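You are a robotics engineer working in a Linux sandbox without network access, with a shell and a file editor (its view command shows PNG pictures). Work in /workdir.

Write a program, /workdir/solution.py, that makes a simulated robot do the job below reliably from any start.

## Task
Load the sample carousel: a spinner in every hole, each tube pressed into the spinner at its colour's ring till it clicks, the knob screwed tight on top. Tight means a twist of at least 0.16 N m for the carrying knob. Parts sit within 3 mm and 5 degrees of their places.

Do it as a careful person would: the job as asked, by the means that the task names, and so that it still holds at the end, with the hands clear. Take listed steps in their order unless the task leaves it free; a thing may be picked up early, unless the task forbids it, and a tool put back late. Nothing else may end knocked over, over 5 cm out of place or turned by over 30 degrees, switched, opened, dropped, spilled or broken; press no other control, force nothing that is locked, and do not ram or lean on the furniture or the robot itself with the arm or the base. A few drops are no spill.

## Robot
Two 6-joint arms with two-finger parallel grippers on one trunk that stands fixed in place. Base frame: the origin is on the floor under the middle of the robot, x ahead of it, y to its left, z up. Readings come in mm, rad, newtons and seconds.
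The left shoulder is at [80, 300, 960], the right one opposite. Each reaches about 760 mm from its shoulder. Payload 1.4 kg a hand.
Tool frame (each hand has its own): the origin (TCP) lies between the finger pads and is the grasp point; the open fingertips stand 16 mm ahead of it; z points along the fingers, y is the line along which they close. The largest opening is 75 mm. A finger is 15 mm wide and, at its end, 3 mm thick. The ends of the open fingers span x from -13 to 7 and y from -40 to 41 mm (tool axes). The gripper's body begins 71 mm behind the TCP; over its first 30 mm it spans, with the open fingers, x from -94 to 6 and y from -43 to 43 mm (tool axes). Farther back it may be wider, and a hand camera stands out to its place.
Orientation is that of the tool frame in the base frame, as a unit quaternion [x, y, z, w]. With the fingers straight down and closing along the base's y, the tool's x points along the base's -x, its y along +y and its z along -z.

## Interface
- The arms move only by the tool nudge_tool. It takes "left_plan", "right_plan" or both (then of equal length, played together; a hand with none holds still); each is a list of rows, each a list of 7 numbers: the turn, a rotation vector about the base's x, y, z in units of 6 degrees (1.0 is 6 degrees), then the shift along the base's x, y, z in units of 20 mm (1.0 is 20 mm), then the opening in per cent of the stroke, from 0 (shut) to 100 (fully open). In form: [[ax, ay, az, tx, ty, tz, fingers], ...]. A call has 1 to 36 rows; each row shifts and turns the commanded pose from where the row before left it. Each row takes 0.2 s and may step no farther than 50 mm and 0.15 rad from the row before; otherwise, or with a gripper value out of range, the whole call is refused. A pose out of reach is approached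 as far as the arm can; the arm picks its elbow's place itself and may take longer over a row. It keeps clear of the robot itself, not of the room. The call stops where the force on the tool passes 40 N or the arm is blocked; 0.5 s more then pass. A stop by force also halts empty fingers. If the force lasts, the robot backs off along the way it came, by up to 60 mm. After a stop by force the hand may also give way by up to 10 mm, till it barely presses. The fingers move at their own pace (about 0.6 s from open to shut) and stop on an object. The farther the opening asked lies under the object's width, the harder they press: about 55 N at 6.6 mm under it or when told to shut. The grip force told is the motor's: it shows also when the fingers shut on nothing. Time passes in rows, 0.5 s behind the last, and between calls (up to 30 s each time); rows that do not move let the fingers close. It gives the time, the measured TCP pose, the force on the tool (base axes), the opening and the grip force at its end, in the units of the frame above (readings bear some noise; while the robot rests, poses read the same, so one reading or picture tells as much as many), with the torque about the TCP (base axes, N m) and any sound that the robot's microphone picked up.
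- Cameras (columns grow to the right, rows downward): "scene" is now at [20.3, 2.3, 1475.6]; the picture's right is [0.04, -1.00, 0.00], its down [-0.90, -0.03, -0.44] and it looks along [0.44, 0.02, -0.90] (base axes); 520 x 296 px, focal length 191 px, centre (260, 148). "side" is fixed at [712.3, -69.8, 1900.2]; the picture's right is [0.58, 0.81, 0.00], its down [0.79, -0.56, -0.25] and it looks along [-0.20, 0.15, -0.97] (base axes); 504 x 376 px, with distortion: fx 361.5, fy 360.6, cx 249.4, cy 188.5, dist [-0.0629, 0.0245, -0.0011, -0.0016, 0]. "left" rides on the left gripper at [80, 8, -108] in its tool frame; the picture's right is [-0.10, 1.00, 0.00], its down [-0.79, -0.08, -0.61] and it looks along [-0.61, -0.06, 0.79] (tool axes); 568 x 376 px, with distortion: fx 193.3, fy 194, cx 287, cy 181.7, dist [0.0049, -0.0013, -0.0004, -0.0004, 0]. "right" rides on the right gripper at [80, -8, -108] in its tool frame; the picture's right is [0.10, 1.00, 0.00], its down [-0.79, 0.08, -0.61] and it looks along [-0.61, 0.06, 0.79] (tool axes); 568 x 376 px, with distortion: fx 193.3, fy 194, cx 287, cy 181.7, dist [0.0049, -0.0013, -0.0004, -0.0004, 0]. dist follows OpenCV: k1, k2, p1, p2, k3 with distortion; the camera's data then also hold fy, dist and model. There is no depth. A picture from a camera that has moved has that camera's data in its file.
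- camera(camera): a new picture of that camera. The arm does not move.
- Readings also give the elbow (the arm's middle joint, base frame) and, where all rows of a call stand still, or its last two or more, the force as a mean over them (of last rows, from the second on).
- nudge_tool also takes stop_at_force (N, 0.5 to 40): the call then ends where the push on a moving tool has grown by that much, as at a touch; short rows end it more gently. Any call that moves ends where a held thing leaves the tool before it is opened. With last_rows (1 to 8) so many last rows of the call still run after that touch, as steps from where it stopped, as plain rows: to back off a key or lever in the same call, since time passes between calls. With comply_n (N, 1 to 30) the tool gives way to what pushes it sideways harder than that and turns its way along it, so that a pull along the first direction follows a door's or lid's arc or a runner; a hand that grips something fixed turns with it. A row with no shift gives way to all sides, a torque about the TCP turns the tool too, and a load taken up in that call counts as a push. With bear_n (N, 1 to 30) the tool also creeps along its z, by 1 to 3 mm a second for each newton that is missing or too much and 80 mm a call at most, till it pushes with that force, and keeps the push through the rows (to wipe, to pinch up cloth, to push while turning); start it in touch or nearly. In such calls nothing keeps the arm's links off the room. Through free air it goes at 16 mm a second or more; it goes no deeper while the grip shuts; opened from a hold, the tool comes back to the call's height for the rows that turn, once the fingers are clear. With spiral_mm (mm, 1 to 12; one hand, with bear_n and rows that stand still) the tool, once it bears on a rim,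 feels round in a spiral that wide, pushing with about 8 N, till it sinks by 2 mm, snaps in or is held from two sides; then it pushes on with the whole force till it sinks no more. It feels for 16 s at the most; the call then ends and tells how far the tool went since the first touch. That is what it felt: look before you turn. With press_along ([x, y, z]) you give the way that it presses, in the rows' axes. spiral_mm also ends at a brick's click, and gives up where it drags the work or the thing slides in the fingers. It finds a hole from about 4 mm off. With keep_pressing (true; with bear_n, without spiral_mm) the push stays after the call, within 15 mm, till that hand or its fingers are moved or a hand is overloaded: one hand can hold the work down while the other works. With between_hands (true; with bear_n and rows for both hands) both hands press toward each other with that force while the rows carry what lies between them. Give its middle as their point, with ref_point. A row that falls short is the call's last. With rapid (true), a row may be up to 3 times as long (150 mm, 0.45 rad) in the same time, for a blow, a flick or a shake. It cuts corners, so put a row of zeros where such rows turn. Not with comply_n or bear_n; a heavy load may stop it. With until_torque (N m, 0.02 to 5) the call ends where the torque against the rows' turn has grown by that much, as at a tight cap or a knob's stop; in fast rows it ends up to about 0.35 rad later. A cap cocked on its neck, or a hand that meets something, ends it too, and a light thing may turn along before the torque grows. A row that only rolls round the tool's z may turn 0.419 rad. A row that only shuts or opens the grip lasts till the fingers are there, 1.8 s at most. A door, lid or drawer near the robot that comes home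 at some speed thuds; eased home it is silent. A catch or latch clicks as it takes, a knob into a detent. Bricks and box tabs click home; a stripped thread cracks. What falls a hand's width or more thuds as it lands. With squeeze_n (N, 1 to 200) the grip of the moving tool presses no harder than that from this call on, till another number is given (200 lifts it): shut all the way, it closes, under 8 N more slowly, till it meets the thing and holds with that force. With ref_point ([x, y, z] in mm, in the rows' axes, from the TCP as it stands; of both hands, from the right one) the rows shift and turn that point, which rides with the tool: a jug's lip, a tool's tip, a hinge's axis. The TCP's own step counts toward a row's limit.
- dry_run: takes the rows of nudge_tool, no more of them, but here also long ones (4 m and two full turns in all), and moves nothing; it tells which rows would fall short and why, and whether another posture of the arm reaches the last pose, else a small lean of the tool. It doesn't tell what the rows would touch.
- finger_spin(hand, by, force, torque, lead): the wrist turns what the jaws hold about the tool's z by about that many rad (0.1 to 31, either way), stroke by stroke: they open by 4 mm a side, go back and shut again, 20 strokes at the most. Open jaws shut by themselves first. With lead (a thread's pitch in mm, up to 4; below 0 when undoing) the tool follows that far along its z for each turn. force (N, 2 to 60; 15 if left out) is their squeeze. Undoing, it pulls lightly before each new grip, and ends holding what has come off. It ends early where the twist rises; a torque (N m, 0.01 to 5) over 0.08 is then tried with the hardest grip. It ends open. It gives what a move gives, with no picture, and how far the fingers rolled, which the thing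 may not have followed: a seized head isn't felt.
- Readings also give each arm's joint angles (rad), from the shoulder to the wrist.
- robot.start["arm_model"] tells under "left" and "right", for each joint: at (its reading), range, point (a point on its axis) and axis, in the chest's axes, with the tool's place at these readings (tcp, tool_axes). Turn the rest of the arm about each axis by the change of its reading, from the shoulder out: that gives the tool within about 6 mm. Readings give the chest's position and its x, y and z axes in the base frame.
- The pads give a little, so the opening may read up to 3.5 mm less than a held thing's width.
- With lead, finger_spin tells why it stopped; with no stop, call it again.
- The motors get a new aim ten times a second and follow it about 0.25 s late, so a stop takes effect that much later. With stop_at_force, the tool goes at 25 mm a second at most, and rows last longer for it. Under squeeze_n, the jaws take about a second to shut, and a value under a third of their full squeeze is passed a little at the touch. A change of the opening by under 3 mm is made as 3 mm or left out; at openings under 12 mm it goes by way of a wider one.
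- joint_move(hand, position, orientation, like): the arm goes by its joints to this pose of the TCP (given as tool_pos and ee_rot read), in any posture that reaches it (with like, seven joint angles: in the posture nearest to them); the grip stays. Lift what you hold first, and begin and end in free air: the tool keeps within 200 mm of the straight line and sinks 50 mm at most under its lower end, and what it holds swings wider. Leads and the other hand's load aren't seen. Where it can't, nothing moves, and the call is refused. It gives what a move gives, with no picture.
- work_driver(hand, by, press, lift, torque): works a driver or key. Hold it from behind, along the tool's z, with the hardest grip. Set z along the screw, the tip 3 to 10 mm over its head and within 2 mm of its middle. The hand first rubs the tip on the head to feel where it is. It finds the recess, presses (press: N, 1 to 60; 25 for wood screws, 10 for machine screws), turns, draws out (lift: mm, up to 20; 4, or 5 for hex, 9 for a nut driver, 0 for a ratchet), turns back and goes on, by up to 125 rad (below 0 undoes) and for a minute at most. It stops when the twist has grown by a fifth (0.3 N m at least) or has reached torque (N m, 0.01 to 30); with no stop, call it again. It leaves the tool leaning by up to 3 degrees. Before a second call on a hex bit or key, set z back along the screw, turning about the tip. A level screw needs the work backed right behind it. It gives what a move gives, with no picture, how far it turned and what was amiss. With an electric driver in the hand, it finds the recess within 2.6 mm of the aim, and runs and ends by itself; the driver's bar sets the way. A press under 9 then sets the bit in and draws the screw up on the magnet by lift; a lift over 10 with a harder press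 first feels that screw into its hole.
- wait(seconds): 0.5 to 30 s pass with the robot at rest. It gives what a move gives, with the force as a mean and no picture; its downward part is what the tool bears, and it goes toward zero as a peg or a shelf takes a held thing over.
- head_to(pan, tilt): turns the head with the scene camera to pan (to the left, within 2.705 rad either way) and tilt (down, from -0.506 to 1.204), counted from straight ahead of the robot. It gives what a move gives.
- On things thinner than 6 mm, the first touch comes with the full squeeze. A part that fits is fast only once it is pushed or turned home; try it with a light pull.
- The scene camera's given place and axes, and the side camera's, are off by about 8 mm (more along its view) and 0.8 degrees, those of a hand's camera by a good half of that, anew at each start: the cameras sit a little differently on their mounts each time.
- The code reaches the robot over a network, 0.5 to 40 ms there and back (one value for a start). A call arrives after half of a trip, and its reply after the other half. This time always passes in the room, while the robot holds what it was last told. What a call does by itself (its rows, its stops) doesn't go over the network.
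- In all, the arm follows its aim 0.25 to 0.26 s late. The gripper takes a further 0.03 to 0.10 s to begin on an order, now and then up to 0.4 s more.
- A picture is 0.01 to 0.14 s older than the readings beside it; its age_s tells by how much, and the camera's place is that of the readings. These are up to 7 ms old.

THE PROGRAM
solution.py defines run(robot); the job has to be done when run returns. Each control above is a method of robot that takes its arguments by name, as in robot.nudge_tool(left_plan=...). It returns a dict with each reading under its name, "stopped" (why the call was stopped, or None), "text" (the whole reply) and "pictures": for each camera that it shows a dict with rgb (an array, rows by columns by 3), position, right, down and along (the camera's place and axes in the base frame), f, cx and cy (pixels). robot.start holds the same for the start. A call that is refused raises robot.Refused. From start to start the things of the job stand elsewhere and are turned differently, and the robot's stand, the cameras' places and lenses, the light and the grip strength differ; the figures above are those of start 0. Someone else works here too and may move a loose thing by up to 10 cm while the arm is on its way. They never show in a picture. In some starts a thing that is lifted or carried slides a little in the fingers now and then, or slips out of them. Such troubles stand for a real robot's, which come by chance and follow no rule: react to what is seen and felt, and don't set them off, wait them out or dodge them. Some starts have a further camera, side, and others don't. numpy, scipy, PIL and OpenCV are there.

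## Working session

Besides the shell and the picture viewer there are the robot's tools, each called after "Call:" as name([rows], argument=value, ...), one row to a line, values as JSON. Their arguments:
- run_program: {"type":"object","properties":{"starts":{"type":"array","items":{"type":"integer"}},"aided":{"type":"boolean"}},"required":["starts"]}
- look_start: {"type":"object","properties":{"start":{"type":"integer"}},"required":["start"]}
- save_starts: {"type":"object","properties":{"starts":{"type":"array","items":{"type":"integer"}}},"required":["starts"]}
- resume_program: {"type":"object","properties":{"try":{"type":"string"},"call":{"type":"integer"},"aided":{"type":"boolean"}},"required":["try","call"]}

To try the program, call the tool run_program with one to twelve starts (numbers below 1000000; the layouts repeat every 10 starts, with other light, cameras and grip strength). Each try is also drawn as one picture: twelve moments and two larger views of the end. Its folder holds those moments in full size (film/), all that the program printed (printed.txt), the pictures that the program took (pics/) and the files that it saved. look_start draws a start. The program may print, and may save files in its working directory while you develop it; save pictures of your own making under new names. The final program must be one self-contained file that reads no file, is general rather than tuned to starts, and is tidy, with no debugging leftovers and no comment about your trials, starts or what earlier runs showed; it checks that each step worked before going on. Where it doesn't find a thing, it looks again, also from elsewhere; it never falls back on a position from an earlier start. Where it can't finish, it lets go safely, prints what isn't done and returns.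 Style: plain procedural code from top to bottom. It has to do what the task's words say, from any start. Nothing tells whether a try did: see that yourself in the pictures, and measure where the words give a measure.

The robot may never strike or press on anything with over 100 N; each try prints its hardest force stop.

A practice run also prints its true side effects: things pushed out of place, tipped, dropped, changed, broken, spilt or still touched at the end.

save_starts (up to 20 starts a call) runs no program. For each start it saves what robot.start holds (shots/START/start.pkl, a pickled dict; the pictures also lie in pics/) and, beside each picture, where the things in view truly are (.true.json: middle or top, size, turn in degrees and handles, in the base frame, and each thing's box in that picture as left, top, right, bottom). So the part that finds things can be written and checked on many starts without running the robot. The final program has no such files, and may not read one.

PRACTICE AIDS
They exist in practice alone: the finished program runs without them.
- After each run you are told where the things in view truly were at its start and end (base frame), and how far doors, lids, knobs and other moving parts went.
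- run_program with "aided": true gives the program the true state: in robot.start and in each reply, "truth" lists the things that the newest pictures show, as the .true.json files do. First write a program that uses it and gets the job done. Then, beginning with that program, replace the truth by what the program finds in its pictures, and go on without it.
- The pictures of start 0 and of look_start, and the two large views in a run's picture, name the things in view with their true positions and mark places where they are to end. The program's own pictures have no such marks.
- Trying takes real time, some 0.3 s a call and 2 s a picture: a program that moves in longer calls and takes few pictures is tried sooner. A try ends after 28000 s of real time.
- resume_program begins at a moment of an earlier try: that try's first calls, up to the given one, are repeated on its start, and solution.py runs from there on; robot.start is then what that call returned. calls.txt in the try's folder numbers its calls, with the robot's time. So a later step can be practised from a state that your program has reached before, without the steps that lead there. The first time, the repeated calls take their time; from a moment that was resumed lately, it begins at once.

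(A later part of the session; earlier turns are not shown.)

```bash
cd /workdir && cat src/p7_handle.py
```

```text
# ---------------------------------------------------------------- planning a transfer

TILTS = np.r_[12:33:7, 33:91:3] * DEG
ASIDES = np.arange(-70, 71, 7) * DEG
APPROACH, HOVER, GAP = 45.0, 30.0, 14.0
# How far a part may have slid and turned in the fingers during a long move.
SLIDE = np.array([1.5, 0.1, 1.5, 0.003, 0.04])
# Where a part is aimed, try after try: how far ahead of its mouth and to the left, in tolerances.
AIMS = ((0, 0), (0, 0), (-1.7, 0), (1.5, 0), (-0.8, 1.4), (-0.8, -1.4), (-3.2, 0), (0.9, 1.4), (0.9, -1.4))
# For each sort of part: the height on it at which it is gripped, its width there, the opening
# round it, the squeeze, and how far it is lifted to come clear of its rack.
GRIPS = {"spinner": SimpleNamespace(height=66.0, width=25.0, opening=42.0, squeeze=25, lift=62.0, tolerance=0.8, entry=6),
         "tube": SimpleNamespace(height=151.0, width=12.0, opening=32.0, squeeze=25, lift=78.0, tolerance=0.45, entry=6),
         "knob": SimpleNamespace(height=24.0, width=35.0, opening=54.0, squeeze=25, lift=50.0, tolerance=0.6, entry=1)}


def grip_of(name):
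    return GRIPS["tube" if name in TUBES else kind_of(name)]


def place_on(on, at, mouth, depth, slot=None):
    """A place for a part: the body that takes it, where its mouth is on that, and how deep the part sinks."""
    return SimpleNamespace(on=on, at=at, mouth=mouth, depth=depth, slot=slot, aside=np.zeros(3))


def bench_place(point):
    return place_on("bench", point[:2], 0, 0)


def place_for(s, name, hole):
    if name in SPINNERS:
        return place_on("carousel", HOLES[hole], PLATE_Z, STEM_LEN, hole)
    if name in TUBES:
        return place_on(spinner_at(s, hole), (0, 0), SPINNER_LEN, COLLAR_FOOT, hole)
    return place_on("carousel", (0, 0), STUD_Z, STUD_Z - POST_Z)


def place_of(s, name):
    """The place in its rack, or on the bench, where a part waits."""
    part = s.parts[name]
    if part.on in BLOCKS:
        return place_on(part.on, part.at[:2], BLOCKS[part.on][2], BLOCKS[part.on][2] - RACK_FLOOR)
    return bench_place(point_on(s, name))


def settle(s, name, place):
    seat_part(s, name, place.on, [*place.at, place.mouth], [0.3, 0.3, 2, 0.012, 0.012], place.depth, slot=place.slot)


def spinner_at(s, hole):
    for name in SPINNERS:
        if name in s.parts and s.parts[name].on == "carousel" and s.parts[name].slot == hole:
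            return name
    return None


def mouth_of(s, place):
    return point_on(s, place.on, place.mouth, place.at) + place.aside


def stances(s, hand, point):
    """The tool's axes for each tilt and each direction from which a hand may come at a point."""
    tilt, aside = combinations(TILTS, ASIDES)
    return tool_axes(bearing(point - s.arms[hand].points[0]) + aside, tilt)


def repeats(s, hand, what, rot):
    """A cost for each of the tool's axes that is like one with which a hand has just failed at the same thing."""
    return sum(1.5 * np.exp(-(length_of(turn_between(tried, rot)) / (10 * DEG)) ** 2)
               for key, tried in s.tried if key == (hand, what))


def strain(s, hand, tcp, rot, balls, things, wanted=None):
    """A cost for each pose that grows near the joints' limits and near obstacles."""
    q = joints_for(s, hand, np.broadcast_to(tcp, (len(rot), 3)), rot)
    room, cost = room_of(s.arms[hand], q), np.full(len(rot), np.inf)
    ok = (room > 0.02) & (True if wanted is None else wanted)
    if ok.any():
        gap = clearance(s, hand, q[ok], balls, things)
        cost[ok] = (np.maximum(1 - room[ok] / 0.35, 0) ** 2 + 4 * np.maximum(1 - gap / 12, 0) ** 2
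                    + np.where(gap < 2, np.inf, 0) + 0.25 * (q[ok, 4] - np.pi / 2) ** 2)
    return cost


def plan_transfer(s, hand, name, place):
    """The best way for a hand to take an upright part to its place, tilted alike at both ends.

    A nearly straight elbow at the mouth is shunned, as it makes the arm's small moves erratic.
    """
    grip = grip_of(name)
    things = obstacles(s, hand, [name])
    balls = hand_balls(s, hand, grip.opening, False)
    source, mouth = point_on(s, name, grip.height), mouth_of(s, place)
    takes, puts = stances(s, hand, source), stances(s, hand, mouth)
    if s.parts[name].on == hand:
        off = np.abs(np.arccos(-pose(s, name)[1][:, 2] @ true_tool(s, hand)[1][:, 2]) - TILTS)
        take = np.repeat(np.where(off == off.min(), 0, np.inf), len(ASIDES))
    else:
        take = strain(s, hand, source, takes, balls, things) + repeats(s, hand, name, takes)
        for tcp in (source - APPROACH * takes[:, :, 2], source + grip.lift * UP):
            take += 0.5 * strain(s, hand, tcp, takes, balls, things, np.isfinite(take))
    hover = strain(s, hand, mouth + (grip.height + HOVER) * UP, puts, balls, things) + repeats(s, hand, "put", puts)
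    elbow = joints_for(s, hand, np.tile(mouth + (grip.height + 5) * UP, (len(puts), 1)), puts)[:, 2]
    hover += np.maximum((52 * DEG - elbow) / (10 * DEG), 0) ** 2
    balls = hand_balls(s, hand, grip.width + 14, False)
    depths = np.linspace(min(place.depth - 2, 0.14 * place.depth + 5), place.depth - 2, 8)
    lowered = [hover]
    for depth in depths:
        lowered.append(strain(s, hand, mouth + (grip.height - depth) * UP, puts, balls, things,
                              np.isfinite(lowered[-1])))
    lowered = hover + np.array(lowered[1:]) + 0.025 * (place.depth - depths)[:, None]
    take, put_cost = (c.reshape(len(TILTS), -1) for c in (take, lowered.min(0)))
    total = take.min(1) + put_cost.min(1) + 0.5 * (TILTS - 50 * DEG) ** 2
    t = np.argmin(total)
    a, b = t * len(ASIDES) + take[t].argmin(), t * len(ASIDES) + put_cost[t].argmin()
    return SimpleNamespace(hand=hand, name=name, place=place, cost=total[t], take=takes[a], put=puts[b],
                           tilt=TILTS[t], depth=depths[lowered[:, b].argmin()])


def best_transfer(s, names, hole):
    """The plan for the easiest transfer of one of these parts; one in a hand, then near ones, come first."""
    choices = [(name, s.parts[name].on) for name in names if s.parts[name].on in HANDS] or sorted(
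        ((name, hand) for name in names for hand in HANDS),
        key=lambda choice: length_of(point_on(s, choice[0]) - s.arms[choice[1]].points[1]))
    plans = []
    for name, hand in choices:
        plans.append(plan_transfer(s, hand, name, place_for(s, name, hole)))
        if plans[-1].cost < 1.2:
            break
    plan = min(plans, key=lambda plan: plan.cost)
    note("PLAN", plan.name, "to", hole, plan.hand, "cost", plan.cost, "tilt", plan.tilt / DEG, "depth", plan.depth)  #DEV
    if not np.isfinite(plan.cost):
        raise Setback(f"no hand can bring the {kind_of(plan.name)} to its place")
    return plan


# ---------------------------------------------------------------- taking a part

def hold(s, hand, name, height):
    """Say that a part, where it is now, lies between a hand's pads."""
    tcp, rot = true_tool(s, hand)[:2]
    origin, axes, _ = pose(s, name)
    axis = unit(axes[:, 2] @ rot * [1, 0, 1])
    seat_part(s, name, hand, (origin + height * axes[:, 2] - tcp) @ rot * [1, 0, 1], [0.8, 0.3, 0.6, 0.01, 0.015],
              pivot=height, axes=np.column_stack([np.cross([0, 1, 0], axis), [0, 1, 0], axis]))


def holds(s, hand, name):
    return -5 < s.arms[hand].opening - grip_of(name).width < 3


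def check_grip(s, hand, name):
    if not holds(s, hand, name):
        raise Setback(f"the {name} is not between the fingers")


def reach_round(s, hand, name, height, rot, tolerance):
    """Bring the open fingers, from close by, round a part at a height on it."""
    for _ in range(4):
        glide(s, hand, point_on(s, name, height), rot, step=9)
        expect(s, hand, name)
        miss = point_on(s, name, height) - true_tool(s, hand)[0]
        note("reach miss", miss @ rot)  #DEV
        if length_of(miss) < tolerance:
            return
        tolerance += 0.7
    raise Setback(f"the fingers did not get round the {name}")


def come_near(s, hand, name, height, back, rot, opening):
    """Bring a hand to a pose some way back from a height on a part, and make sure that the part is there.

    Where that pose leaves little room, the hand first looks from farther off.
    """
    set_fingers(s, hand, opening)
    pose_at = lambda off: joints_for(s, hand, point_on(s, name, height) + off - back * rot[:, 2], rot)
    q = pose_at(np.outer([0, 20, 40, 60, 90], unit(UP - 0.5 * rot[:, 2])))
    gaps = clearance(s, hand, q, hand_balls(s, hand, opening, False), obstacles(s, hand, [name]))
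    roomy = np.nonzero((gaps > 14) & (room_of(s.arms[hand], q) > 0.02))[0]
    if len(roomy) and roomy[0] > 0:
        go_first(s, hand, q[roomy[0]])
        expect(s, hand, name)
    go_first(s, hand, pose_at(0))
    expect(s, hand, name)


def take(s, plan):
    """Grip a part and lift it clear, unless the hand has it already."""
    hand, name, grip, rot = plan.hand, plan.name, grip_of(plan.name), plan.take
    if s.parts[name].on == hand:
        return
    s.tried.append(((hand, name), rot))
    before = lambda: point_on(s, name, grip.height) - APPROACH * rot[:, 2]
    come_near(s, hand, name, grip.height, APPROACH, rot, grip.opening)
    if length_of(np.cross(before() - true_tool(s, hand)[0], rot[:, 2])) > 4:
        glide(s, hand, before(), rot)
    reach_round(s, hand, name, grip.height, rot, 2.5)
    set_fingers(s, hand, 0, grip.squeeze)
    note("gripped", s.arms[hand].opening, s.now[hand + "_grip_force"])  #DEV
    check_grip(s, hand, name)
    s.haunts[name] = plan.place, place_of(s, name)
    hold(s, hand, name, grip.height)
    rise(s, hand, grip.lift)
    check_grip(s, hand, name)
    loosen(s, name, SLIDE)
    look(s, hand)
    note("in hand", s.x[s.index[name]] / [1, 1, 1, DEG, DEG])  #DEV


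# ---------------------------------------------------------------- setting a part in

def upright_at(s, hand, name, foot, rot):
    """The tool's pose, near the axes rot, that stands the part it holds upright on a point."""
    tcp, axes = true_tool(s, hand)[:2]
    origin, part_axes, _ = pose(s, name)
    rot = turn(np.cross(rot @ (part_axes[:, 2] @ axes), UP)) @ rot
    return foot + rot @ ((tcp - origin) @ axes), rot


def entry_miss(s, hand, name, mouth):
    """By how much a held part's foot would miss a mouth if the shoulder alone lowered it.

    Also gives how each joint moves that landing point, and the shoulder's turn per mm down.
    """
    axes, points = true_tool(s, hand)[2:4]
    foot = point_on(s, name)
    moves = np.cross(axes, foot - points)
    slide, per_mm = moves[1] / moves[1, 2], -1 / moves[1, 2]
    miss = points[1] + turn(axes[1] * per_mm * (foot - mouth)[2]) @ (foot - points[1]) - mouth
    return (miss - slide * miss[2])[:2], (moves - np.outer(moves[:, 2], slide))[:, :2], per_mm


def steer(s, hand, name, place, tolerance):
    """Bring a held part's foot over its mouth by the wrist, in fading swings that beat its friction."""
    arm, wrist = s.arms[hand], np.array([0, 0, 0, 1, 1, 0])
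    swings = np.array([2.2, -2.1, 2, -1.9, 1.8, -1.7, 1.6, -1.5, 1.4, -1.3, 1.2, -1.1, 1, 0, 0])
    aim = np.where(wrist, arm.q + arm.lag.mean(0), arm.aim)
    for _ in range(4):
        miss, moves, _ = entry_miss(s, hand, name, mouth_of(s, place))
        note("steer miss", miss, "gap", (point_on(s, name) - mouth_of(s, place))[2])  #DEV
        if length_of(miss) < tolerance or (point_on(s, name) - mouth_of(s, place))[2] < GAP - 7:
            break
        aim[3:5] += np.linalg.solve(moves[3:5].T, -miss)
        way = arm.way
        send(s, hand, aim + np.outer(swings, wrist * np.diff(LAG, axis=0)[0] / 2))
        arm.way = np.where(wrist, way, arm.way)


def lower_by_shoulder(s, hand, name, mouth, depth):
    per_mm = entry_miss(s, hand, name, mouth)[2]
    q, drop = s.arms[hand].q, (point_on(s, name) - mouth)[2] + depth
    follow(s, hand, between(q, q + [0, per_mm * drop, 0, 0, 0, 0], 3), free=False)


def pose_over(s, plan, height):
    """The tool's pose that holds a plan's part upright at a height over its mouth."""
    return upright_at(s, plan.hand, plan.name, mouth_of(s, plan.place) + height * UP, plan.put)


def watch(s, plan, side):
    """Set the other hand's camera where it sees the mouth and the part, across a bearing; gives its own."""
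    name, watcher, mouth = plan.name, other(plan.hand), mouth_of(s, plan.place)
    busy = [joints_for(s, plan.hand, *pose_over(s, plan, height))
            for height in (HOVER + 10, -plan.depth / 2, -plan.depth - 45)]
    rim = level(np.arange(6) * np.pi / 3) * 14 - (8 if name in TUBES else 0) * UP
    sights = mouth + np.vstack([rim, np.outer(np.linspace(0.1, 0.85, 5) * grip_of(name).height, UP)])
    busy.append(s.arms[plan.hand].q)
    set_fingers(s, watcher, OPEN)
    goal, azimuth = viewpoint(s, watcher, mouth + 15 * UP, sights, [160, 190, 225, 270, 320, 390, 470],
                              np.array([22, 14, 30, 38, 46]) * DEG, [side], busy,
                              [name, plan.place.on] if name in TUBES else [name])
    travel(s, watcher, goal)
    return azimuth


def line_up(s, plan):
    """Watch a held part and move it till it stands upright just over its mouth."""
    hand, name, tolerance = plan.hand, plan.name, grip_of(plan.name).tolerance
    for attempt in range(14):
        check_grip(s, hand, name)
        loosen(s, name, [0.2, 0.05, 0.2, 0.002, 0.003])
        look(s, hand)
        expect(s, other(hand), plan.place.on)
        mouth = mouth_of(s, plan.place)
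        miss, gap = length_of(entry_miss(s, hand, name, mouth)[0]), (point_on(s, name) - mouth)[2]
        lean = length_of(pose(s, name)[1][:2, 2])
        note("line up: miss", entry_miss(s, hand, name, mouth)[0], "gap", gap, "lean", lean / DEG, "in hand", s.x[s.index[name]] / [1, 1, 1, DEG, DEG])  #DEV
        if miss < (1.4 + 0.07 * attempt) * tolerance and 2 < gap < GAP + 9 and lean < 2 * DEG:
            return
        if miss > 5 or not GAP - 5 < gap < GAP + 8 or lean > 1.5 * DEG:
            glide(s, hand, *pose_over(s, plan, GAP))
        steer(s, hand, name, plan.place, tolerance)
    raise Setback(f"the {name} could not be lined up")


def foot_in(s, plan):
    """Look with both hands where a held part's foot is, from its mouth and in its own axes."""
    loosen(s, plan.name, SLIDE / 2)
    look(s, plan.hand)
    look(s, other(plan.hand))
    foot, axes, _ = pose(s, plan.name)
    along = (foot - mouth_of(s, plan.place)) @ axes
    note("ENTER", along, "F", s.now[plan.hand + "_ft_force"], "in hand", s.x[s.index[plan.name]] / [1, 1, 1, DEG, DEG])  #DEV
    return along


def enter(s, plan):
    """Lower a lined-up part a little way into its mouth; tells whether it went in."""
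    hand, name, grip, mouth = plan.hand, plan.name, grip_of(plan.name), mouth_of(s, plan.place)
    for _ in range(4):
        lower_by_shoulder(s, hand, name, mouth, 5)
        note("lowered to", point_on(s, name) - mouth, entry_miss(s, hand, name, mouth)[0], s.arms[hand].q[2] / DEG)  #DEV
        if (point_on(s, name) - mouth)[2] < -1:
            break
        if length_of(entry_miss(s, hand, name, mouth)[0]) > 3 * grip.tolerance:
            return False
    for attempt in range(3):
        glide(s, hand, *pose_over(s, plan, -min(2 * grip.entry + 2, plan.depth)), step=4, free=False)
        along = foot_in(s, plan)
        if along[2] < -grip.entry and length_of(along[:2]) < 3.5:
            return True
        if length_of(along[:2]) > 3.5 or along[2] > -2 and attempt > 0:
            break
    return False


def set_in(s, plan):
    """Carry a held part to its place and start it into the mouth there, aiming round about it if it misses."""
    hand, name, place = plan.hand, plan.name, plan.place
    s.tried.append(((hand, "put"), plan.put))
    expect(s, other(hand), place.on)
    go_first(s, hand, joints_for(s, hand, *pose_over(s, plan, HOVER)))
    if place.on == "bench":
        return
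    ahead = bearing(plan.put[:, 2])
    side = watch(s, plan, ahead)
    for attempt, aim in enumerate(AIMS):
        place.aside = turn(ahead * UP) @ [*aim, 0] * grip_of(name).tolerance
        loosen(s, name, SLIDE)
        line_up(s, plan)
        if attempt in ((0, 1, 4, 7) if name in TUBES else (1, 2, 6)):
            side = watch(s, plan, side)
            line_up(s, plan)
        if enter(s, plan):
            return
        rise(s, hand, max(GAP - (point_on(s, name) - mouth_of(s, place))[2], 8))
    raise Setback(f"the {name} did not go in")


def let_sink(s, plan):
    """Lower a part that has entered as far as the hand can go, and let go of it."""
    hand, name, place = plan.hand, plan.name, plan.place
    with suppress(Setback):
        for _ in range(3):
            if (point_on(s, name) - mouth_of(s, place))[2] > np.clip(0.2 * plan.depth, 0, 4) - plan.depth:
                glide(s, hand, *pose_over(s, plan, -plan.depth), step=5, free=False)
    note("LOWERED", point_on(s, name) - mouth_of(s, place), "of", plan.depth, s.now[hand + "_ft_force"])  #DEV
    set_fingers(s, hand, grip_of(name).width + 14)
    settle(s, name, place)
    rise(s, hand, 28)


def check_seat(s, name):
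    if not seen_from_around(s, name):
        del s.parts[name]
        raise Setback(f"the {name} does not sit in its place")


# ---------------------------------------------------------------- pressing a tube home

STIFFNESS = np.array([80.0, 80.0, 80.0, 10.0, 10.0, 10.0])
PRESS_FORCES = (11.5, 14, 17, 21)
# The heights at which a tube that stands in its spinner can be gripped, each with a cost.
PRESS_GRIPS = ((152.0, 0.0), (177.0, 0.7))


def plan_press(s, name):
    """The best hand, grip and stance for pushing a tube down, with the push's command clear of the trunk."""
    plans = []
    for hand in HANDS:
        things, balls = obstacles(s, hand, [name]), hand_balls(s, hand, 26, False)
        above = point_on(s, name, TUBE_LEN + 30)
        rot = stances(s, hand, above)
        over = 0.5 * strain(s, hand, above, rot, balls, things) + repeats(s, hand, name, rot)
        for height, cost in PRESS_GRIPS:
            cost = cost + over + strain(s, hand, point_on(s, name, height - 3), rot, balls, things, np.isfinite(over))
            cost += 0.5 * (np.arccos(-rot[:, 2, 2]) - 40 * DEG) ** 2
            plans += [SimpleNamespace(hand=hand, cost=cost[k], rot=rot[k], height=height)
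                      for k in np.nonzero(np.isfinite(cost))[0]]
    for plan in sorted(plans, key=lambda plan: plan.cost):
        q = joints_for(s, plan.hand, point_on(s, name, plan.height), plan.rot)
        plan.postures = np.array([q, *[push_aim(s, plan.hand, q, force) for force in PRESS_FORCES]])
        balls = hand_balls(s, plan.hand, 12, False)
        if clearance(s, plan.hand, plan.postures[:-1], balls, trunk_of(s, plan.hand)).min() > 10:
            return plan
    raise Setback(f"no hand can press the {name}")


def push_aim(s, hand, q, force):
    """The joint command that makes the soft arm, held at the posture q, push straight down."""
    arm = s.arms[hand]
    tcp, _, axes, points = forward(arm, q)
    torque = np.cross(axes, points - tcp)[:, 2] / 1000
    friction = np.clip(torque / 0.05, -1, 1) * np.diff(lag_at(arm, q), axis=0)[0] / 2
    return q + lag_at(arm, q).mean(0) + friction * min(force / 3, 1) + force * torque / STIFFNESS


def press(s, name):
    """Push a tube that stands in its spinner down, harder each time, till it clicks."""
    plan = plan_press(s, name)
    hand, arm = plan.hand, s.arms[plan.hand]
    note("PRESS", name, hand, plan.cost, plan.height, np.arccos(-plan.rot[2, 2]) / DEG)  #DEV
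    s.tried.append(((hand, name), plan.rot))
    make_room(s, hand, plan.postures)
    come_near(s, hand, name, TUBE_LEN + 30, 0, plan.rot, 26)
    if length_of((point_on(s, name, TUBE_LEN) - true_tool(s, hand)[0])[:2]) > 4:
        glide(s, hand, point_on(s, name, TUBE_LEN + 30), plan.rot)
    reach_round(s, hand, name, plan.height, plan.rot, 2)
    set_fingers(s, hand, 0, 30)
    if not 3 < arm.opening < 15:
        raise Setback(f"the {name} is not between the fingers")
    q, start = arm.q, len(s.heard)
    clicked = lambda: "snap" in " ".join(s.heard[start:])
    for force in PRESS_FORCES:
        top = push_aim(s, hand, q, force)
        try:
            send(s, hand, [*np.linspace(arm.aim, top, 5)[1:], top, top, *np.linspace(top, push_aim(s, hand, q, 0), 5)])
        except Setback:
            break
        note("push", force, clicked(), (arm.q - q) / DEG, "opening", arm.opening, forward(arm, arm.q)[0] - forward(arm, q)[0])  #DEV
        if clicked():
            break
    set_fingers(s, hand, 26)
    rise(s, hand, TUBE_LEN + 25 - plan.height)
    if not clicked():
        raise Setback(f"the {name} did not click")
```

```bash
cd /workdir && cat src/p8_knob.py src/p9_run.py src/devhooks.py
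```

```text
# ---------------------------------------------------------------- screwing the knob on

# The twist, in N m, that has to be read for the knob to count as tight; it allows for the joints' friction.
TIGHT_TWIST = 0.3


def widest_stroke(s, hand, tilts, heights):
    """The tilt, and the first and last bearing, of a hand's longest clockwise turn at heights over the post."""
    things = obstacles(s, hand, ["knob"])
    balls = hand_balls(s, hand, GRIPS["knob"].opening, False)
    post = point_on(s, "carousel", POST_Z)
    bearings = bearing(post - s.arms[hand].points[0]) + np.arange(66, -67, -3) * DEG
    strokes = []
    for tilt in tilts:
        rot = tool_axes(bearings, np.full(len(bearings), tilt))
        free = sum(strain(s, hand, post + height * UP, rot, balls, things) for height in heights) < 1.3
        ends = np.diff(np.r_[0, free, 0]).nonzero()[0].reshape(-1, 2) - [0, 1]
        strokes += [SimpleNamespace(hand=hand, tilt=tilt, first=bearings[a], last=bearings[b], merit=(
            bearings[a] - bearings[b] - 0.6 * tilt - repeats(s, hand, "stroke", rot[a]))) for a, b in ends if b > a + 5]
    return max(strokes, key=lambda stroke: stroke.merit, default=None)


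def stroke_postures(s, stroke, height, bearings):
    bearings = np.linspace(*bearings, int(abs(bearings[1] - bearings[0]) / (8 * DEG)) + 2)
    return joints_for(s, stroke.hand, point_on(s, "carousel", POST_Z + height),
                      tool_axes(bearings, np.full(len(bearings), stroke.tilt)))


def twist(s, hand, angle, pieces=1):
    """Turn the knob clockwise, piece by piece till it resists, and let go; gives the last twist."""
    arm, stud = s.arms[hand], point_on(s, "carousel", STUD_Z)
    tcp, rot = true_tool(s, hand)[:2]
    shares = np.linspace(0, 1, pieces * (int(angle / pieces / (7 * DEG)) + 1) + 1)[1:]
    turns = turn(np.outer(-shares * angle, UP))
    for path in np.split(joints_for(s, hand, stud + turns @ (tcp - stud) - np.outer(shares, UP), turns @ rot), pieces):
        follow(s, hand, path[:max(np.cumprod(room_of(arm, path) > -0.05).sum(), 1)], free=False, ease=0, learn=False)
        torque = s.now[hand + "_wrist_torque"][2]
        note("piece", s.now[hand + "_wrist_torque"], "F", s.now[hand + "_ft_force"], "open", arm.opening, "short", forward(arm, path[-1])[0] - forward(arm, arm.q)[0], (path[-1] - arm.q) / DEG)  #DEV
        if torque > TIGHT_TWIST:
            break
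    send(s, hand, [arm.q + lag_at(arm, arm.q).mean(0)] * 2)
    set_fingers(s, hand, GRIPS["knob"].opening)
    return torque


def knob_height(s):
    return (point_on(s, "knob") - point_on(s, "carousel", POST_Z))[2]


def start_knob(s):
    """Set the knob on the stud and give it a first turn."""
    if s.parts["knob"].on != "carousel":
        plan = best_transfer(s, ["knob"], None)
        stroke = widest_stroke(s, plan.hand, [plan.tilt], (25, 66))
        sweep = 15 * DEG
        if stroke:
            sweep = 0.75 ** (1 + sum(what == "put" for (_, what), _ in s.tried)) * (stroke.first - stroke.last)
            plan.put = tool_axes(stroke.last + sweep, plan.tilt)
        take(s, plan)
        set_in(s, plan)
        seat_part(s, "knob", "carousel", [0, 0, STUD_Z - 2.5], [0.3, 0.3, 1.5, 0.01, 0.01])
        twist(s, plan.hand, sweep)
        rise(s, plan.hand, 25)
    check_seat(s, "knob")


def tighten_knob(s):
    """Screw the knob down stroke by stroke, till it resists in two grips running.

    Till it is nearly down, the grip is so light that it would slip before the carousel turned.
    """
    strokes = [widest_stroke(s, hand, TILTS[::2], (20, 50)) for hand in HANDS]
    if not any(strokes):
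        raise Setback("no hand can turn the knob")
    stroke = max(filter(None, strokes), key=lambda stroke: stroke.merit)
    hand, grip, first = stroke.hand, GRIPS["knob"], tool_axes(stroke.first, stroke.tilt)
    height = lambda: knob_height(s) + grip.height
    sweep, resisted = stroke.first - stroke.last, 0
    note("TIGHTEN", hand, stroke.tilt / DEG, sweep / DEG)  #DEV
    s.tried.append(((hand, "stroke"), first))
    fold(s, other(hand), busy=stroke_postures(s, stroke, height(), (stroke.first, stroke.last)))
    come_near(s, hand, "knob", 52, 0, first, grip.opening)
    for count in range(int(9 * 2 * np.pi / sweep)):
        loosen(s, "knob", [0.05, 0.05, 0.5, 0.001, 0.001])
        loosen(s, "carousel", [0.3, 0.3, 0.004])
        expect(s, hand, "knob")
        for _ in range(3):
            centre = point_on(s, "carousel", POST_Z + height())
            if length_of(centre - true_tool(s, hand)[0]) > 3.5:
                glide(s, hand, centre, first, step=8)
        nearly_down = knob_height(s) < 2.5 or count * sweep > 5 * 2 * np.pi
        set_fingers(s, hand, 0, 26 if nearly_down else 12)
        check_grip(s, hand, "knob")
        torque = twist(s, hand, sweep, int(sweep / (18 * DEG)) if nearly_down else 1)
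        note("STROKE", "height", knob_height(s), "torque", torque, "carousel", s.x[s.index["carousel"]] / [1, 1, DEG])  #DEV
        resisted = resisted + 1 if torque > TIGHT_TWIST and knob_height(s) < 2 else 0
        if resisted == 2:
            return rise(s, hand, 30)
        if s.arms[hand].calls > 8:
            retake_command(s, hand)
        gone = wrap(stroke.first - bearing(true_tool(s, hand)[1][:, 2]))
        follow(s, hand, stroke_postures(s, stroke, height(), (stroke.first - gone, stroke.first))[1:])
    raise Setback("the knob did not come tight")


# ---------------------------------------------------------------- after a setback

def find_again(s, name):
    """Look for a stand, or a part on the bench, that isn't where it was."""
    origin, rot, _ = pose(s, name)
    put(s, name, origin[:2], bearing(rot[:, 0]), (40, 40, 0.3))
    hands = sorted(HANDS, key=lambda hand: length_of(true_tool(s, hand)[0] - origin))
    if not any(recognise(s, hand, photograph(s, hand), name, 140) for hand in hands):
        confirm(s, name, overview(s, [name])[name])
    s.doubted.discard(name)


def find_lost(s, name):
    """Look for a part that has got away: in the place it was bound for, where it came from, or on the bench."""
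    for place in s.haunts[name]:
        if place.on == "bench":
            confirm(s, name, overview(s, [name])[name])
        else:
            settle(s, name, place)
        if seen_from_around(s, name):
            return
    del s.parts[name]
    raise Setback(f"the {name} got away and was not found")


def free_hand(s, hand):
    """Open a hand that holds no part, and lift it clear of things."""
    arm = s.arms[hand]
    for name in carried_by(s, hand):
        if not holds(s, hand, name):
            del s.parts[name]
    if not carried_by(s, hand) and arm.order < 5:
        set_fingers(s, hand, min(arm.opening + 18, OPEN))
    for _ in range(5):
        if clearance(s, hand, arm.q, hand_balls(s, hand, arm.opening, True), obstacles(s, hand))[0] < 8:
            rise(s, hand, 35)


def recover(s):
    """Get the hands free, and find again what has been moved or has got away."""
    for hand in HANDS:
        free_hand(s, hand)
    for name in sorted(s.doubted):
        find_again(s, name)
    for name in sorted(s.haunts.keys() - s.parts.keys()):
        find_lost(s, name)


def persist(s, step, *arguments):
    """Do a step, and after a setback take stock and try it again in another way."""
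    s.tried = []
    for attempt in range(6):
        try:
            if attempt or s.doubted:
                recover(s)
            return step(s, *arguments)
        except Setback as setback:
            note("SETBACK", step.__name__, arguments, setback, "\n" + _tb.format_exc())  #DEV
            snapshot(s, "setback")  #DEV
            reason = setback
    raise reason


def put_away(s, hand):
    """Take the part in a hand back to where it came from, or else stand it on a free spot of the bench."""
    for name in carried_by(s, hand):
        home = s.haunts[name][1]
        if len(s.tried) > 1:
            spots = point_on(s, "carousel") + 170 * level(np.arange(0, 360, 15) * DEG)
            room = np.min([length_of(spots - point_on(s, rack)) for rack in BLOCKS], 0)
            home = bench_place(spots[np.argmax(np.minimum(room, 170) - 0.2 * length_of(spots))])
        plan = plan_transfer(s, hand, name, home)
        if not np.isfinite(plan.cost):
            s.tried += [((hand, "put"), plan.put)] * 2
            raise Setback(f"the {name} cannot be put down there")
        set_in(s, plan)
        let_sink(s, plan)


# ---------------------------------------------------------------- the job

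def load(s, names, hole):
    plan = best_transfer(s, names, hole)
    take(s, plan)
    set_in(s, plan)
    let_sink(s, plan)


def load_spinner(s, hole):
    if not spinner_at(s, hole):
        load(s, [name for name in SPINNERS if root_of(s, name) != "carousel"], hole)
    check_seat(s, spinner_at(s, hole))


def load_tube(s, hole):
    if root_of(s, TUBES[hole]) != "carousel":
        load(s, [TUBES[hole]], hole)
    check_seat(s, TUBES[hole])


def steps_of(s):
    """The job's steps in their order, each with its name; far holes come first, while the way to them is free."""
    middle, colours = point_on(s, "carousel") * [1, 1, 0], list(COLOURS)
    holes = sorted(range(len(HOLES)), key=lambda hole: -point_on(s, "carousel", 0, HOLES[hole]) @ middle)
    steps = [(f"set a spinner at the {colours[hole]} ring", load_spinner, hole) for hole in holes]
    for hole in holes:
        steps += [(f"set the {TUBES[hole]} in", load_tube, hole), (f"press the {TUBES[hole]} home", press, TUBES[hole])]
    return steps + [("set the knob on", start_knob), ("tighten the knob", tighten_knob)]


def run(robot):
    robot = Logged(robot)  #DEV
    s = new_state(robot)
    steps = [("find the things and load the carousel",)]
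    try:
        lift_hands(s)
        persist(s, survey)
        steps = steps_of(s)
        while steps:
            persist(s, *steps[0][1:])
            snapshot(s, "done")  #DEV
            steps.pop(0)
        print("The carousel is loaded and its knob is tight.")
    except Setback as setback:
        note("FAILED", setback, _tb.format_exc())  #DEV
        print(f"Stopped, as {setback}. Not done:", "; ".join(step[0] for step in steps))
    s.doubted, s.haunts = set(), {name: places for name, places in s.haunts.items() if name in s.parts}
    for hand in HANDS:
        try:
            free_hand(s, hand)
            persist(s, put_away, hand)
            persist(s, fold, hand)
        except Setback as setback:
            print(f"The {hand} arm is not cleared away, as {setback}.")


import pickle as _pickle, time as _time, os as _os, traceback as _tb
np.set_printoptions(precision=2, suppress=True, linewidth=250)
_T0 = _time.time()
_CALLS = [0]
_LOG = [None]
def note(*words):
    if _LOG[0] is not None:
        print("[%d %.0fs]" % (_CALLS[0], _time.time() - _T0), *[("%.2f" % w if isinstance(w, float) else w) for w in words], file=_LOG[0], flush=True)
    elif _os.environ.get("NOTE"):
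        print(*[("%.2f" % w if isinstance(w, float) else w) for w in words])
def brief(result):
    return " ".join("%s:%.2f/%d" % (str(k).replace(" tube", "T").replace("spinner ", "S"), *v) for k, v in result.items() if v[1] >= 8)
def snapshot(s, tag):
    if _LOG[0] is None:
        return
    d = {k: v for k, v in vars(s).items() if k not in ("robot", "shown")}
    d["now"] = {k: v for k, v in s.now.items() if k != "pictures"}
    _os.makedirs("snap", exist_ok=True)
    _pickle.dump(d, open("snap/%04d_%s.pkl" % (_CALLS[0], tag), "wb"))
class Logged:
    def __init__(self, robot):
        self.r = robot
        self.start, self.Refused = robot.start, robot.Refused
        _LOG[0] = open("log.txt", "w")
        self.f = open("calls.pkl", "wb")
    def __getattr__(self, name):
        def call(**kw):
            o = getattr(self.r, name)(**kw)
            _CALLS[0] += 1
            _pickle.dump((_CALLS[0], name, kw, {k: v for k, v in o.items() if k != "pictures"}), self.f); self.f.flush()
            known = ("clock", "left_", "right_", "left joints", "right joints", "chest", "head pan")
            extra = [l for l in o.get("text", "").split("\n") if l.strip() and not l.startswith(known)]
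            if name != "camera" and (extra or o.get("stopped")):
                note("TEXT", name, o.get("stopped"), extra)
            return o
        return call
def resumed(robot, path):
    s = SimpleNamespace(**_pickle.load(open(path, "rb")))
    s.robot = Logged(robot)
    _CALLS[0] = int(_os.path.basename(path)[:4])
    if "left_tool_pos" in robot.start:
        s.now = robot.start
    return s
def truth(s, cam, *names):
    o = s.robot.camera(camera=cam); snapshot(s, cam)
    for t in (o.get("truth") or []):
        if any(n in t["name"] for n in names):
            note("TRUE", {k: v for k, v in t.items() if k not in ("box", "size")})
    return o["pictures"][cam]
def friction_note(s, hand, start, path, aims, way):
    if _LOG[0] is not None:
        with open("friction.pkl", "ab") as f:
            _pickle.dump(dict(hand=hand, start=start, path=np.array(path), aim=aims[-1], way=way, q=s.arms[hand].q, lever=true_tool(s, hand)[4]), f)
```

```bash
cd /workdir && for n in 50 51 52 53 54 56 57 58 59 61 66; do echo "== $n"; grep -E "SETBACK|FAILED|REFUSED|TEXT" runs/025_start$n/log.txt | grep -v -E "snap|click" | cut -c1-230 | head -14; done
```

```text
== 50
== 51
[333 1003s] TEXT nudge_tool None ['left hand out of reach, approached as far as the arm can: row 5 (row 5: the arm would meet the other arm; short by 14.0 mm and 0.017 rad)']
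[336 1009s] SETBACK load_tube (3,) the carousel is not where it was 
[337 1011s] TEXT nudge_tool None ['left hand out of reach, approached as far as the arm can: row 1 (row 1: the arm would meet the other arm; short by 4.0 mm and 0.0 rad)']
[339 1013s] TEXT nudge_tool None ['left hand out of reach, approached as far as the arm can: row 2 (row 2: the arm would meet the other arm; short by 12.0 mm and 0.0 rad)']
[341 1015s] TEXT nudge_tool None ['left hand out of reach, approached as far as the arm can: row 2 (row 2: the arm would meet the other arm; short by 13.0 mm and 0.0 rad)']
[343 1018s] TEXT nudge_tool None ['left hand out of reach, approached as far as the arm can: row 1 (row 1: the arm would meet the other arm; short by 6.0 mm and 0.0 rad)']
[345 1021s] TEXT nudge_tool None ['left hand out of reach, approached as far as the arm can: row 1 (row 1: the arm would meet the other arm; short by 5.0 mm and 0.0 rad)']
[349 1035s] TEXT nudge_tool None ['left hand out of reach, approached as far as the arm can: row 1 (row 1: the arm would meet the other arm; short by 9.0 mm and 0.017 rad)']
== 52
== 53
== 54
[49 183s] SETBACK load_spinner (3,) a pose is out of the left arm's reach 
[49 183s] SETBACK load_spinner (3,) no hand can bring the spinner to its place 
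[49 183s] SETBACK load_spinner (3,) no hand can bring the spinner to its place 
[49 183s] SETBACK load_spinner (3,) no hand can bring the spinner to its place 
[49 183s] SETBACK load_spinner (3,) no hand can bring the spinner to its place 
[49 184s] SETBACK load_spinner (3,) no hand can bring the spinner to its place 
[49 184s] FAILED no hand can bring the spinner to its place Traceback (most recent call last):
== 56
[1091 3467s] SETBACK tighten_knob () the carousel is not where it was 
== 57
== 58
[450 1432s] TEXT nudge_tool None ['left hand out of reach, approached as far as the arm can: row 6 (row 6: the arm would meet the other arm; short by 16.0 mm and 0.017 rad)', 'the left forearm leant on something, up to 4 N']
[453 1435s] TEXT nudge_tool None ['left hand out of reach, approached as far as the arm can: row 1 (row 1: the arm would meet the other arm; short by 4.0 mm and 0.0 rad)']
[456 1438s] TEXT nudge_tool None ['left hand out of reach, approached as far as the arm can: row 2 (row 2: the arm would meet the other arm; short by 12.0 mm and 0.017 rad)']
[459 1442s] TEXT nudge_tool None ['left hand out of reach, approached as far as the arm can: row 1 (row 1: the arm would meet the other arm; short by 4.0 mm and 0.0 rad)']
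[461 1444s] SETBACK press ('yellow tube',) the fingers did not get round the yellow tube 
== 59
== 61
== 66
[849 2568s] SETBACK tighten_knob () the carousel is not where it was 
```

```bash
cd /workdir && grep -v -E "^\[[0-9]+ [0-9]+s\] (follow)" runs/025_start54/log.txt | cut -c1-260 | head -90
```

```text
[2 5s] look left left:0.96/164 ROOTS  
[4 10s] look right right:1.00/180 ROOTS  
[10 24s] overview carousel [   0.78  611.37   33.46    2.72    0.18  503.37 -254.54    2.51]
[10 25s] overview spinner rack [  0.84 503.37 301.46   1.94   0.29 523.37 237.46   1.83]
[10 26s] overview tube rack [   0.66  491.37 -278.54    1.62    0.37  531.37 -230.54    2.88]
[10 26s] overview knob [  0.83 459.37 -34.54   0.     0.52 643.37  13.46   0.  ]
[11 30s] look left left:0.98/164 ROOTS  
[12 32s] look right right:0.99/180 ROOTS  
[12 32s] view left az -30.00 dist 270 dip 38.00 aside 0.00 hidden 0.00
[14 40s] recognise left carousel [  0.81 611.37  41.46   2.72] shares [0.91 0.91 0.91] of 397.00
[14 40s] view left az 20.00 dist 270 dip 18.00 aside 0.00 hidden 0.00
[16 46s] recognise left carousel [  0.8  609.24  44.77   2.67] shares [0.85 0.85 0.85] of 403.00
[17 52s] view right az 40.00 dist 270 dip 28.00 aside 0.00 hidden 0.00
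[19 63s] recognise right carousel [  0.67 637.64  78.68   2.67] shares [0.9  0.9  0.73] of 418.00
[19 64s] view right az -10.00 dist 320 dip 48.00 aside 0.00 hidden 0.00
[21 70s] recognise right tube rack [   0.64  487.37 -270.54    1.57] shares [0.85 0.85 0.85] of 97.00
[21 70s] view right az 60.00 dist 320 dip 38.00 aside -0.30 hidden 0.00
[23 76s] recognise right tube rack [   0.5   482.19 -270.3     1.62] shares [0.87 0.87 0.87] of 95.00
[23 76s] slot 0 black tube 0.04 [0.04 0.12 0.53]
[23 76s] slot 1 red tube 0.18 [0.18 0.2  0.51]
[23 76s] slot 2 purple tube 0.21 [0.13 0.21 0.47]
[23 76s] slot 3 yellow tube 0.04 [0.04 0.15 0.32]
[23 76s] slot 4 green tube 0.11 [0.11 0.19 0.53]
[23 76s] slot 5 orange tube 0.08 [0.08 0.21 0.62]
[23 76s] slot 6 blue tube 0.19 [0.19 0.19 0.58]
[23 76s] slot 7 white tube 0.07 [0.07 0.68 1.01]
[24 78s] look right blackT:1.00/38 blueT:0.94/35 carousel:0.70/94 greenT:1.00/40 knob:1.00/22 orangeT:1.00/38 purpleT:0.97/32 redT:0.97/35 S1:0.35/17 S2:0.59/27 S3:0.65/26 S4:0.48/25 S5:0.74/34 S6:0.54/35 S7:0.41/29 S8:0.38/26 Srack:0.62/21 tube rack:0.93/87 w
[25 83s] view left az 0.00 dist 270 dip 48.00 aside 0.00 hidden 0.00
[27 90s] recognise left spinner rack [  0.87 507.37 313.46   1.94] shares [0.7 0.7 0.7] of 630.00
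[27 90s] view left az -80.00 dist 270 dip 48.00 aside 0.00 hidden 0.00
[29 100s] recognise left spinner rack [  0.84 505.15 317.05   1.94] shares [0.63 0.63 0.63] of 622.00
[30 106s] view right az 50.00 dist 270 dip 48.00 aside 0.00 hidden 0.00
[32 114s] recognise right knob [  0.79 451.37 -30.54   0.  ] shares [0.98 0.98 0.98] of 41.00
[32 114s] view right az -30.00 dist 270 dip 48.00 aside 0.00 hidden 0.00
[34 119s] recognise right knob [  0.81 452.27 -23.05   0.  ] shares [1. 1. 1.] of 41.00
[34 119s] PLAN spinner 8 to 3 left cost 1.01 tilt 57.00 depth 17.67
[37 129s] look left carousel:1.00/74 S1:0.83/47 S2:0.83/75 S3:0.85/39 S4:0.50/26 S5:0.87/89 S6:0.77/81 S7:0.77/94 S8:0.85/110 Srack:0.81/106 ROOTS carousel:1.00/74 Srack:0.81/667 
[39 133s] look left carousel:1.00/72 S1:0.71/17 S2:0.80/65 S3:0.69/16 S5:0.81/90 S6:0.75/103 S7:0.77/95 S8:0.77/126 Srack:0.76/124 ROOTS carousel:1.00/72 Srack:0.77/639 
[39 133s] reach miss [-1.7   0.28  0.17]
[40 136s] gripped 23.80 20.70
[42 143s] look left carousel:1.00/42 S1:0.92/38 S2:0.79/76 S3:0.78/79 S4:0.79/29 S5:0.79/87 S6:0.73/103 S7:0.67/123 S8:0.76/136 Srack:0.49/98 ROOTS carousel:1.00/42 Srack:0.72/633 
[42 143s] in hand [ 0.05  0.    0.35  0.11 -1.92]
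[43 145s] look right blueT:1.00/8 carousel:0.97/230 greenT:0.93/30 knob:0.90/41 orangeT:0.69/32 S1:0.65/52 S5:0.74/46 Srack:0.36/25 tube rack:0.82/51 ROOTS carousel:0.97/230 tube rack:0.83/121 Srack:0.63/123 knob:0.90/41 
[46 169s] view right az 60.00 dist 270 dip 22.00 aside 0.00 hidden 0.00
[48 181s] look left carousel:0.86/138 S8:0.87/157 ROOTS carousel:0.86/138 
[49 183s] look right carousel:0.78/234 S2:0.68/34 S3:0.63/35 S4:0.45/29 S5:0.36/25 S6:0.62/34 S7:0.83/29 S8:0.48/60 Srack:0.21/19 ROOTS carousel:0.78/234 Srack:0.57/208 
[49 183s] line up: miss [-2.45  2.83] gap 27.86 lean 4.19 in hand [-3.77  0.   -1.03  0.07 -6.2 ]
[49 183s] SETBACK load_spinner (3,) a pose is out of the left arm's reach 
Traceback (most recent call last):
  File "solution.py", line 2063, in persist
    return step(s, *arguments)
  File "solution.py", line 2098, in load_spinner
    load(s, [name for name in SPINNERS if root_of(s, name) != "carousel"], hole)
    ~~~~^^^^^^^^^^^^^^^^^^^^^^^^^^^^^^^^^^^^^^^^^^^^^^^^^^^^^^^^^^^^^^^^^^^^^^^^
  File "solution.py", line 2092, in load
    set_in(s, plan)
    ~~~~~~^^^^^^^^^
  File "solution.py", line 1804, in set_in
    line_up(s, plan)
    ~~~~~~~^^^^^^^^^
  File "solution.py", line 1755, in line_up
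    glide(s, hand, *pose_over(s, plan, GAP))
    ~~~~~^^^^^^^^^^^^^^^^^^^^^^^^^^^^^^^^^^^
  File "solution.py", line 1035, in glide
    follow(s, hand, line(s, hand, tcp, true_tool(s, hand)[1] if rot is None else rot, step), free)
                    ~~~~^^^^^^^^^^^^^^^^^^^^^^^^^^^^^^^^^^^^^^^^^^^^^^^^^^^^^^^^^^^^^^^^^^^
  File "solution.py", line 1030, in line
    raise Setback(f"a pose is out of the {hand} arm's reach")
<run_path>.Setback: a pose is out of the left arm's reach

[49 183s] PLAN spinner 8 to 3 left cost inf tilt 12.00 depth 12.28
[49 183s] SETBACK load_spinner (3,) no hand can bring the spinner to its place 
Traceback (most recent call last):
  File "solution.py", line 2063, in persist
    return step(s, *arguments)
  File "solution.py", line 2098, in load_spinner
    load(s, [name for name in SPINNERS if root_of(s, name) != "carousel"], hole)
    ~~~~^^^^^^^^^^^^^^^^^^^^^^^^^^^^^^^^^^^^^^^^^^^^^^^^^^^^^^^^^^^^^^^^^^^^^^^^
  File "solution.py", line 2090, in load
    plan = best_transfer(s, names, hole)
  File "solution.py", line 1597, in best_transfer
    raise Setback(f"no hand can bring the {kind_of(plan.name)} to its place")
<run_path>.Setback: no hand can bring the spinner to its place

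[49 183s] PLAN spinner 8 to 3 left cost inf tilt 12.00 depth 12.28
[49 183s] SETBACK load_spinner (3,) no hand can bring the spinner to its place 
Traceback (most recent call last):
  File "solution.py", line 2063, in persist
    return step(s, *arguments)
  File "solution.py", line 2098, in load_spinner
```

```bash
cd /workdir && awk -F'[][ ]' '$2>=318' runs/025_start51/log.txt | grep -E "^\[" | cut -c1-250 | head -70
```

```text
[318 964s] follow left n 6 move [ 0.25  1.55  3.56 -4.66  0.6  -0.07] miss [-0.08 -0.23  0.34 -0.16 -0.08  0.07] mm [-0.39  0.82  0.36]
[318 964s] LOWERED [ -0.44   0.27 -38.54] of 39.22 [0.3, 1.3, -0.2]
[320 968s] follow left n 4 move [-0.06 -1.46 -4.07  5.49 -0.    0.  ] miss [-0.23  0.03 -0.05 -0.1   0.   -0.  ] mm [1.65 1.71 0.34]
[321 970s] look left blackT:0.82/17 carousel:0.87/339 greenT:0.50/16 orangeT:0.56/18 purpleT:0.31/16 redT:0.42/19 S1:0.66/116 S2:0.61/142 S3:0.75/64 S4:0.57/99 S5:0.79/62 S6:0.72/54 S8:0.86/50 tube rack:0.47/58 yellowT:0.79/34 ROOTS carousel:0.75/926
[322 971s] look right carousel:0.72/265 S1:0.66/76 S2:0.73/64 S3:0.89/90 S4:0.60/25 S5:0.83/71 S7:0.84/38 S8:0.90/30 Srack:0.86/49 ROOTS carousel:0.76/659 Srack:0.86/49 
[322 971s] SEATED spinner 1 [  0.66 116.     0.66  76.  ] [-0.1  -0.01  0.73  0.15  0.54]
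[322 972s] PLAN green tube to 3 left cost 3.65 tilt 90.00 depth 123.55
[324 977s] follow right n 17 move [-15.99 -57.12  27.39  41.14  34.82  27.22] miss [ 0.11 -0.11 -0.17  0.11  0.01  0.29] mm [-0.2   0.57  1.17]
[327 990s] follow left n 38 move [ 36.81  29.17 -10.96 -60.62  37.42   0.67] miss [ 0.08 -0.47  0.87 -0.69 -0.93 -0.04] mm [-2.78 -1.51  1.45]
[328 992s] look left blackT:0.95/41 blueT:0.81/70 greenT:0.50/62 orangeT:0.93/56 purpleT:0.95/40 redT:0.95/58 tube rack:1.00/30 whiteT:1.00/30 yellowT:0.91/54 ROOTS tube rack:0.86/441 
[329 993s] follow left n 1 move [ 0.22 -0.73  0.97 -0.74  2.04  0.16] miss [-0.05 -0.07 -0.69  0.06 -0.09  0.02] mm [ 1.05 -1.67  5.75]
[330 996s] follow left n 5 move [ -2.83  12.09 -24.27  12.93  -2.89  -0.07] miss [ 0.03 -0.05 -0.03  0.3   0.31 -0.04] mm [ 0.13  0.74 -0.23]
[331 997s] look left blackT:0.98/43 blueT:0.79/87 greenT:0.39/76 orangeT:0.61/38 purpleT:0.95/63 redT:0.97/64 ROOTS tube rack:0.77/377 
[331 997s] reach miss [ 1.24 -0.99 -0.87]
[332 1000s] gripped 10.50 25.10
[333 1003s] TEXT nudge_tool None ['left hand out of reach, approached as far as the arm can: row 5 (row 5: the arm would meet the other arm; short by 14.0 mm and 0.017 rad)']
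[334 1004s] follow left n 10 move [ 0.03 -7.23 -3.33 10.55  0.02 -0.01] miss [-0.03  3.79  4.02 -7.97 -0.02  0.01] mm [  0.47  -0.25 -50.28]
[335 1007s] look left blackT:0.98/54 blueT:0.82/103 greenT:0.39/33 orangeT:0.89/103 purpleT:0.89/71 redT:0.94/72 glass:1.00/80 ROOTS tube rack:0.89/403 
[335 1007s] in hand [ 1.6   0.21 -0.14  0.07  1.22]
[336 1009s] look right carousel:0.12/49 knob:1.00/23 S1:0.50/10 S2:0.03/29 S4:0.11/18 S5:0.00/12 S6:0.39/23 S7:0.00/22 Srack:0.16/43 tube rack:0.96/45 glass:1.00/48 ROOTS Srack:0.16/43 carousel:0.15/167 tube rack:0.98/46 knob:1.00/23 MISSING {'carous
[336 1009s] SETBACK load_tube (3,) the carousel is not where it was 
[337 1011s] TEXT nudge_tool None ['left hand out of reach, approached as far as the arm can: row 1 (row 1: the arm would meet the other arm; short by 4.0 mm and 0.0 rad)']
[338 1012s] follow left n 5 move [ 0.03 -3.16 -1.66  4.84  0.03 -0.01] miss [-0.03  3.16  1.66 -4.96 -0.03  0.01] mm [  0.59  -0.51 -34.49]
[339 1013s] TEXT nudge_tool None ['left hand out of reach, approached as far as the arm can: row 2 (row 2: the arm would meet the other arm; short by 12.0 mm and 0.0 rad)']
[340 1014s] follow left n 5 move [ 0.03 -3.15 -1.69  4.85  0.03 -0.01] miss [-0.03  3.04  1.69 -4.73 -0.03  0.01] mm [  0.53  -0.39 -33.94]
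[341 1015s] TEXT nudge_tool None ['left hand out of reach, approached as far as the arm can: row 2 (row 2: the arm would meet the other arm; short by 13.0 mm and 0.0 rad)']
[342 1017s] follow left n 5 move [ 0.03 -3.1  -1.78  4.9   0.03 -0.01] miss [-0.03  2.81  1.78 -4.9  -0.03  0.01] mm [  0.58  -0.49 -31.28]
[343 1018s] TEXT nudge_tool None ['left hand out of reach, approached as far as the arm can: row 1 (row 1: the arm would meet the other arm; short by 6.0 mm and 0.0 rad)']
[344 1019s] follow left n 5 move [ 0.01 -2.99 -2.    5.01  0.02 -0.01] miss [-0.01  2.99  2.   -5.01 -0.02  0.01] mm [  0.35  -0.48 -34.92]
[345 1021s] TEXT nudge_tool None ['left hand out of reach, approached as far as the arm can: row 1 (row 1: the arm would meet the other arm; short by 5.0 mm and 0.0 rad)']
[346 1022s] follow left n 5 move [ 0.01 -2.98 -2.02  5.02  0.02 -0.01] miss [-0.01  2.98  1.33 -4.22 -0.02  0.01] mm [  0.55  -0.91 -32.36]
[348 1028s] recognise right carousel [  0.28 572.24 116.94   4.29] shares [0.09 0.08 0.08] of 255.00
[348 1028s] recognise right carousel [  0.27 656.24  48.94   1.41] shares [0.15 0.13 0.13] of 155.00
[348 1029s] recognise right carousel [   0.22  476.24 -115.06    0.31] shares [0.17 0.27 0.25] of 22.00
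[349 1035s] TEXT nudge_tool None ['left hand out of reach, approached as far as the arm can: row 1 (row 1: the arm would meet the other arm; short by 9.0 mm and 0.017 rad)']
[351 1044s] follow left n 51 move [ -64.97 -115.39   84.28   86.06  -36.8    -2.98] miss [ 64.    33.29 -10.08 -19.08  38.8   59.19] mm [  23.63 -276.57  -24.65]
```

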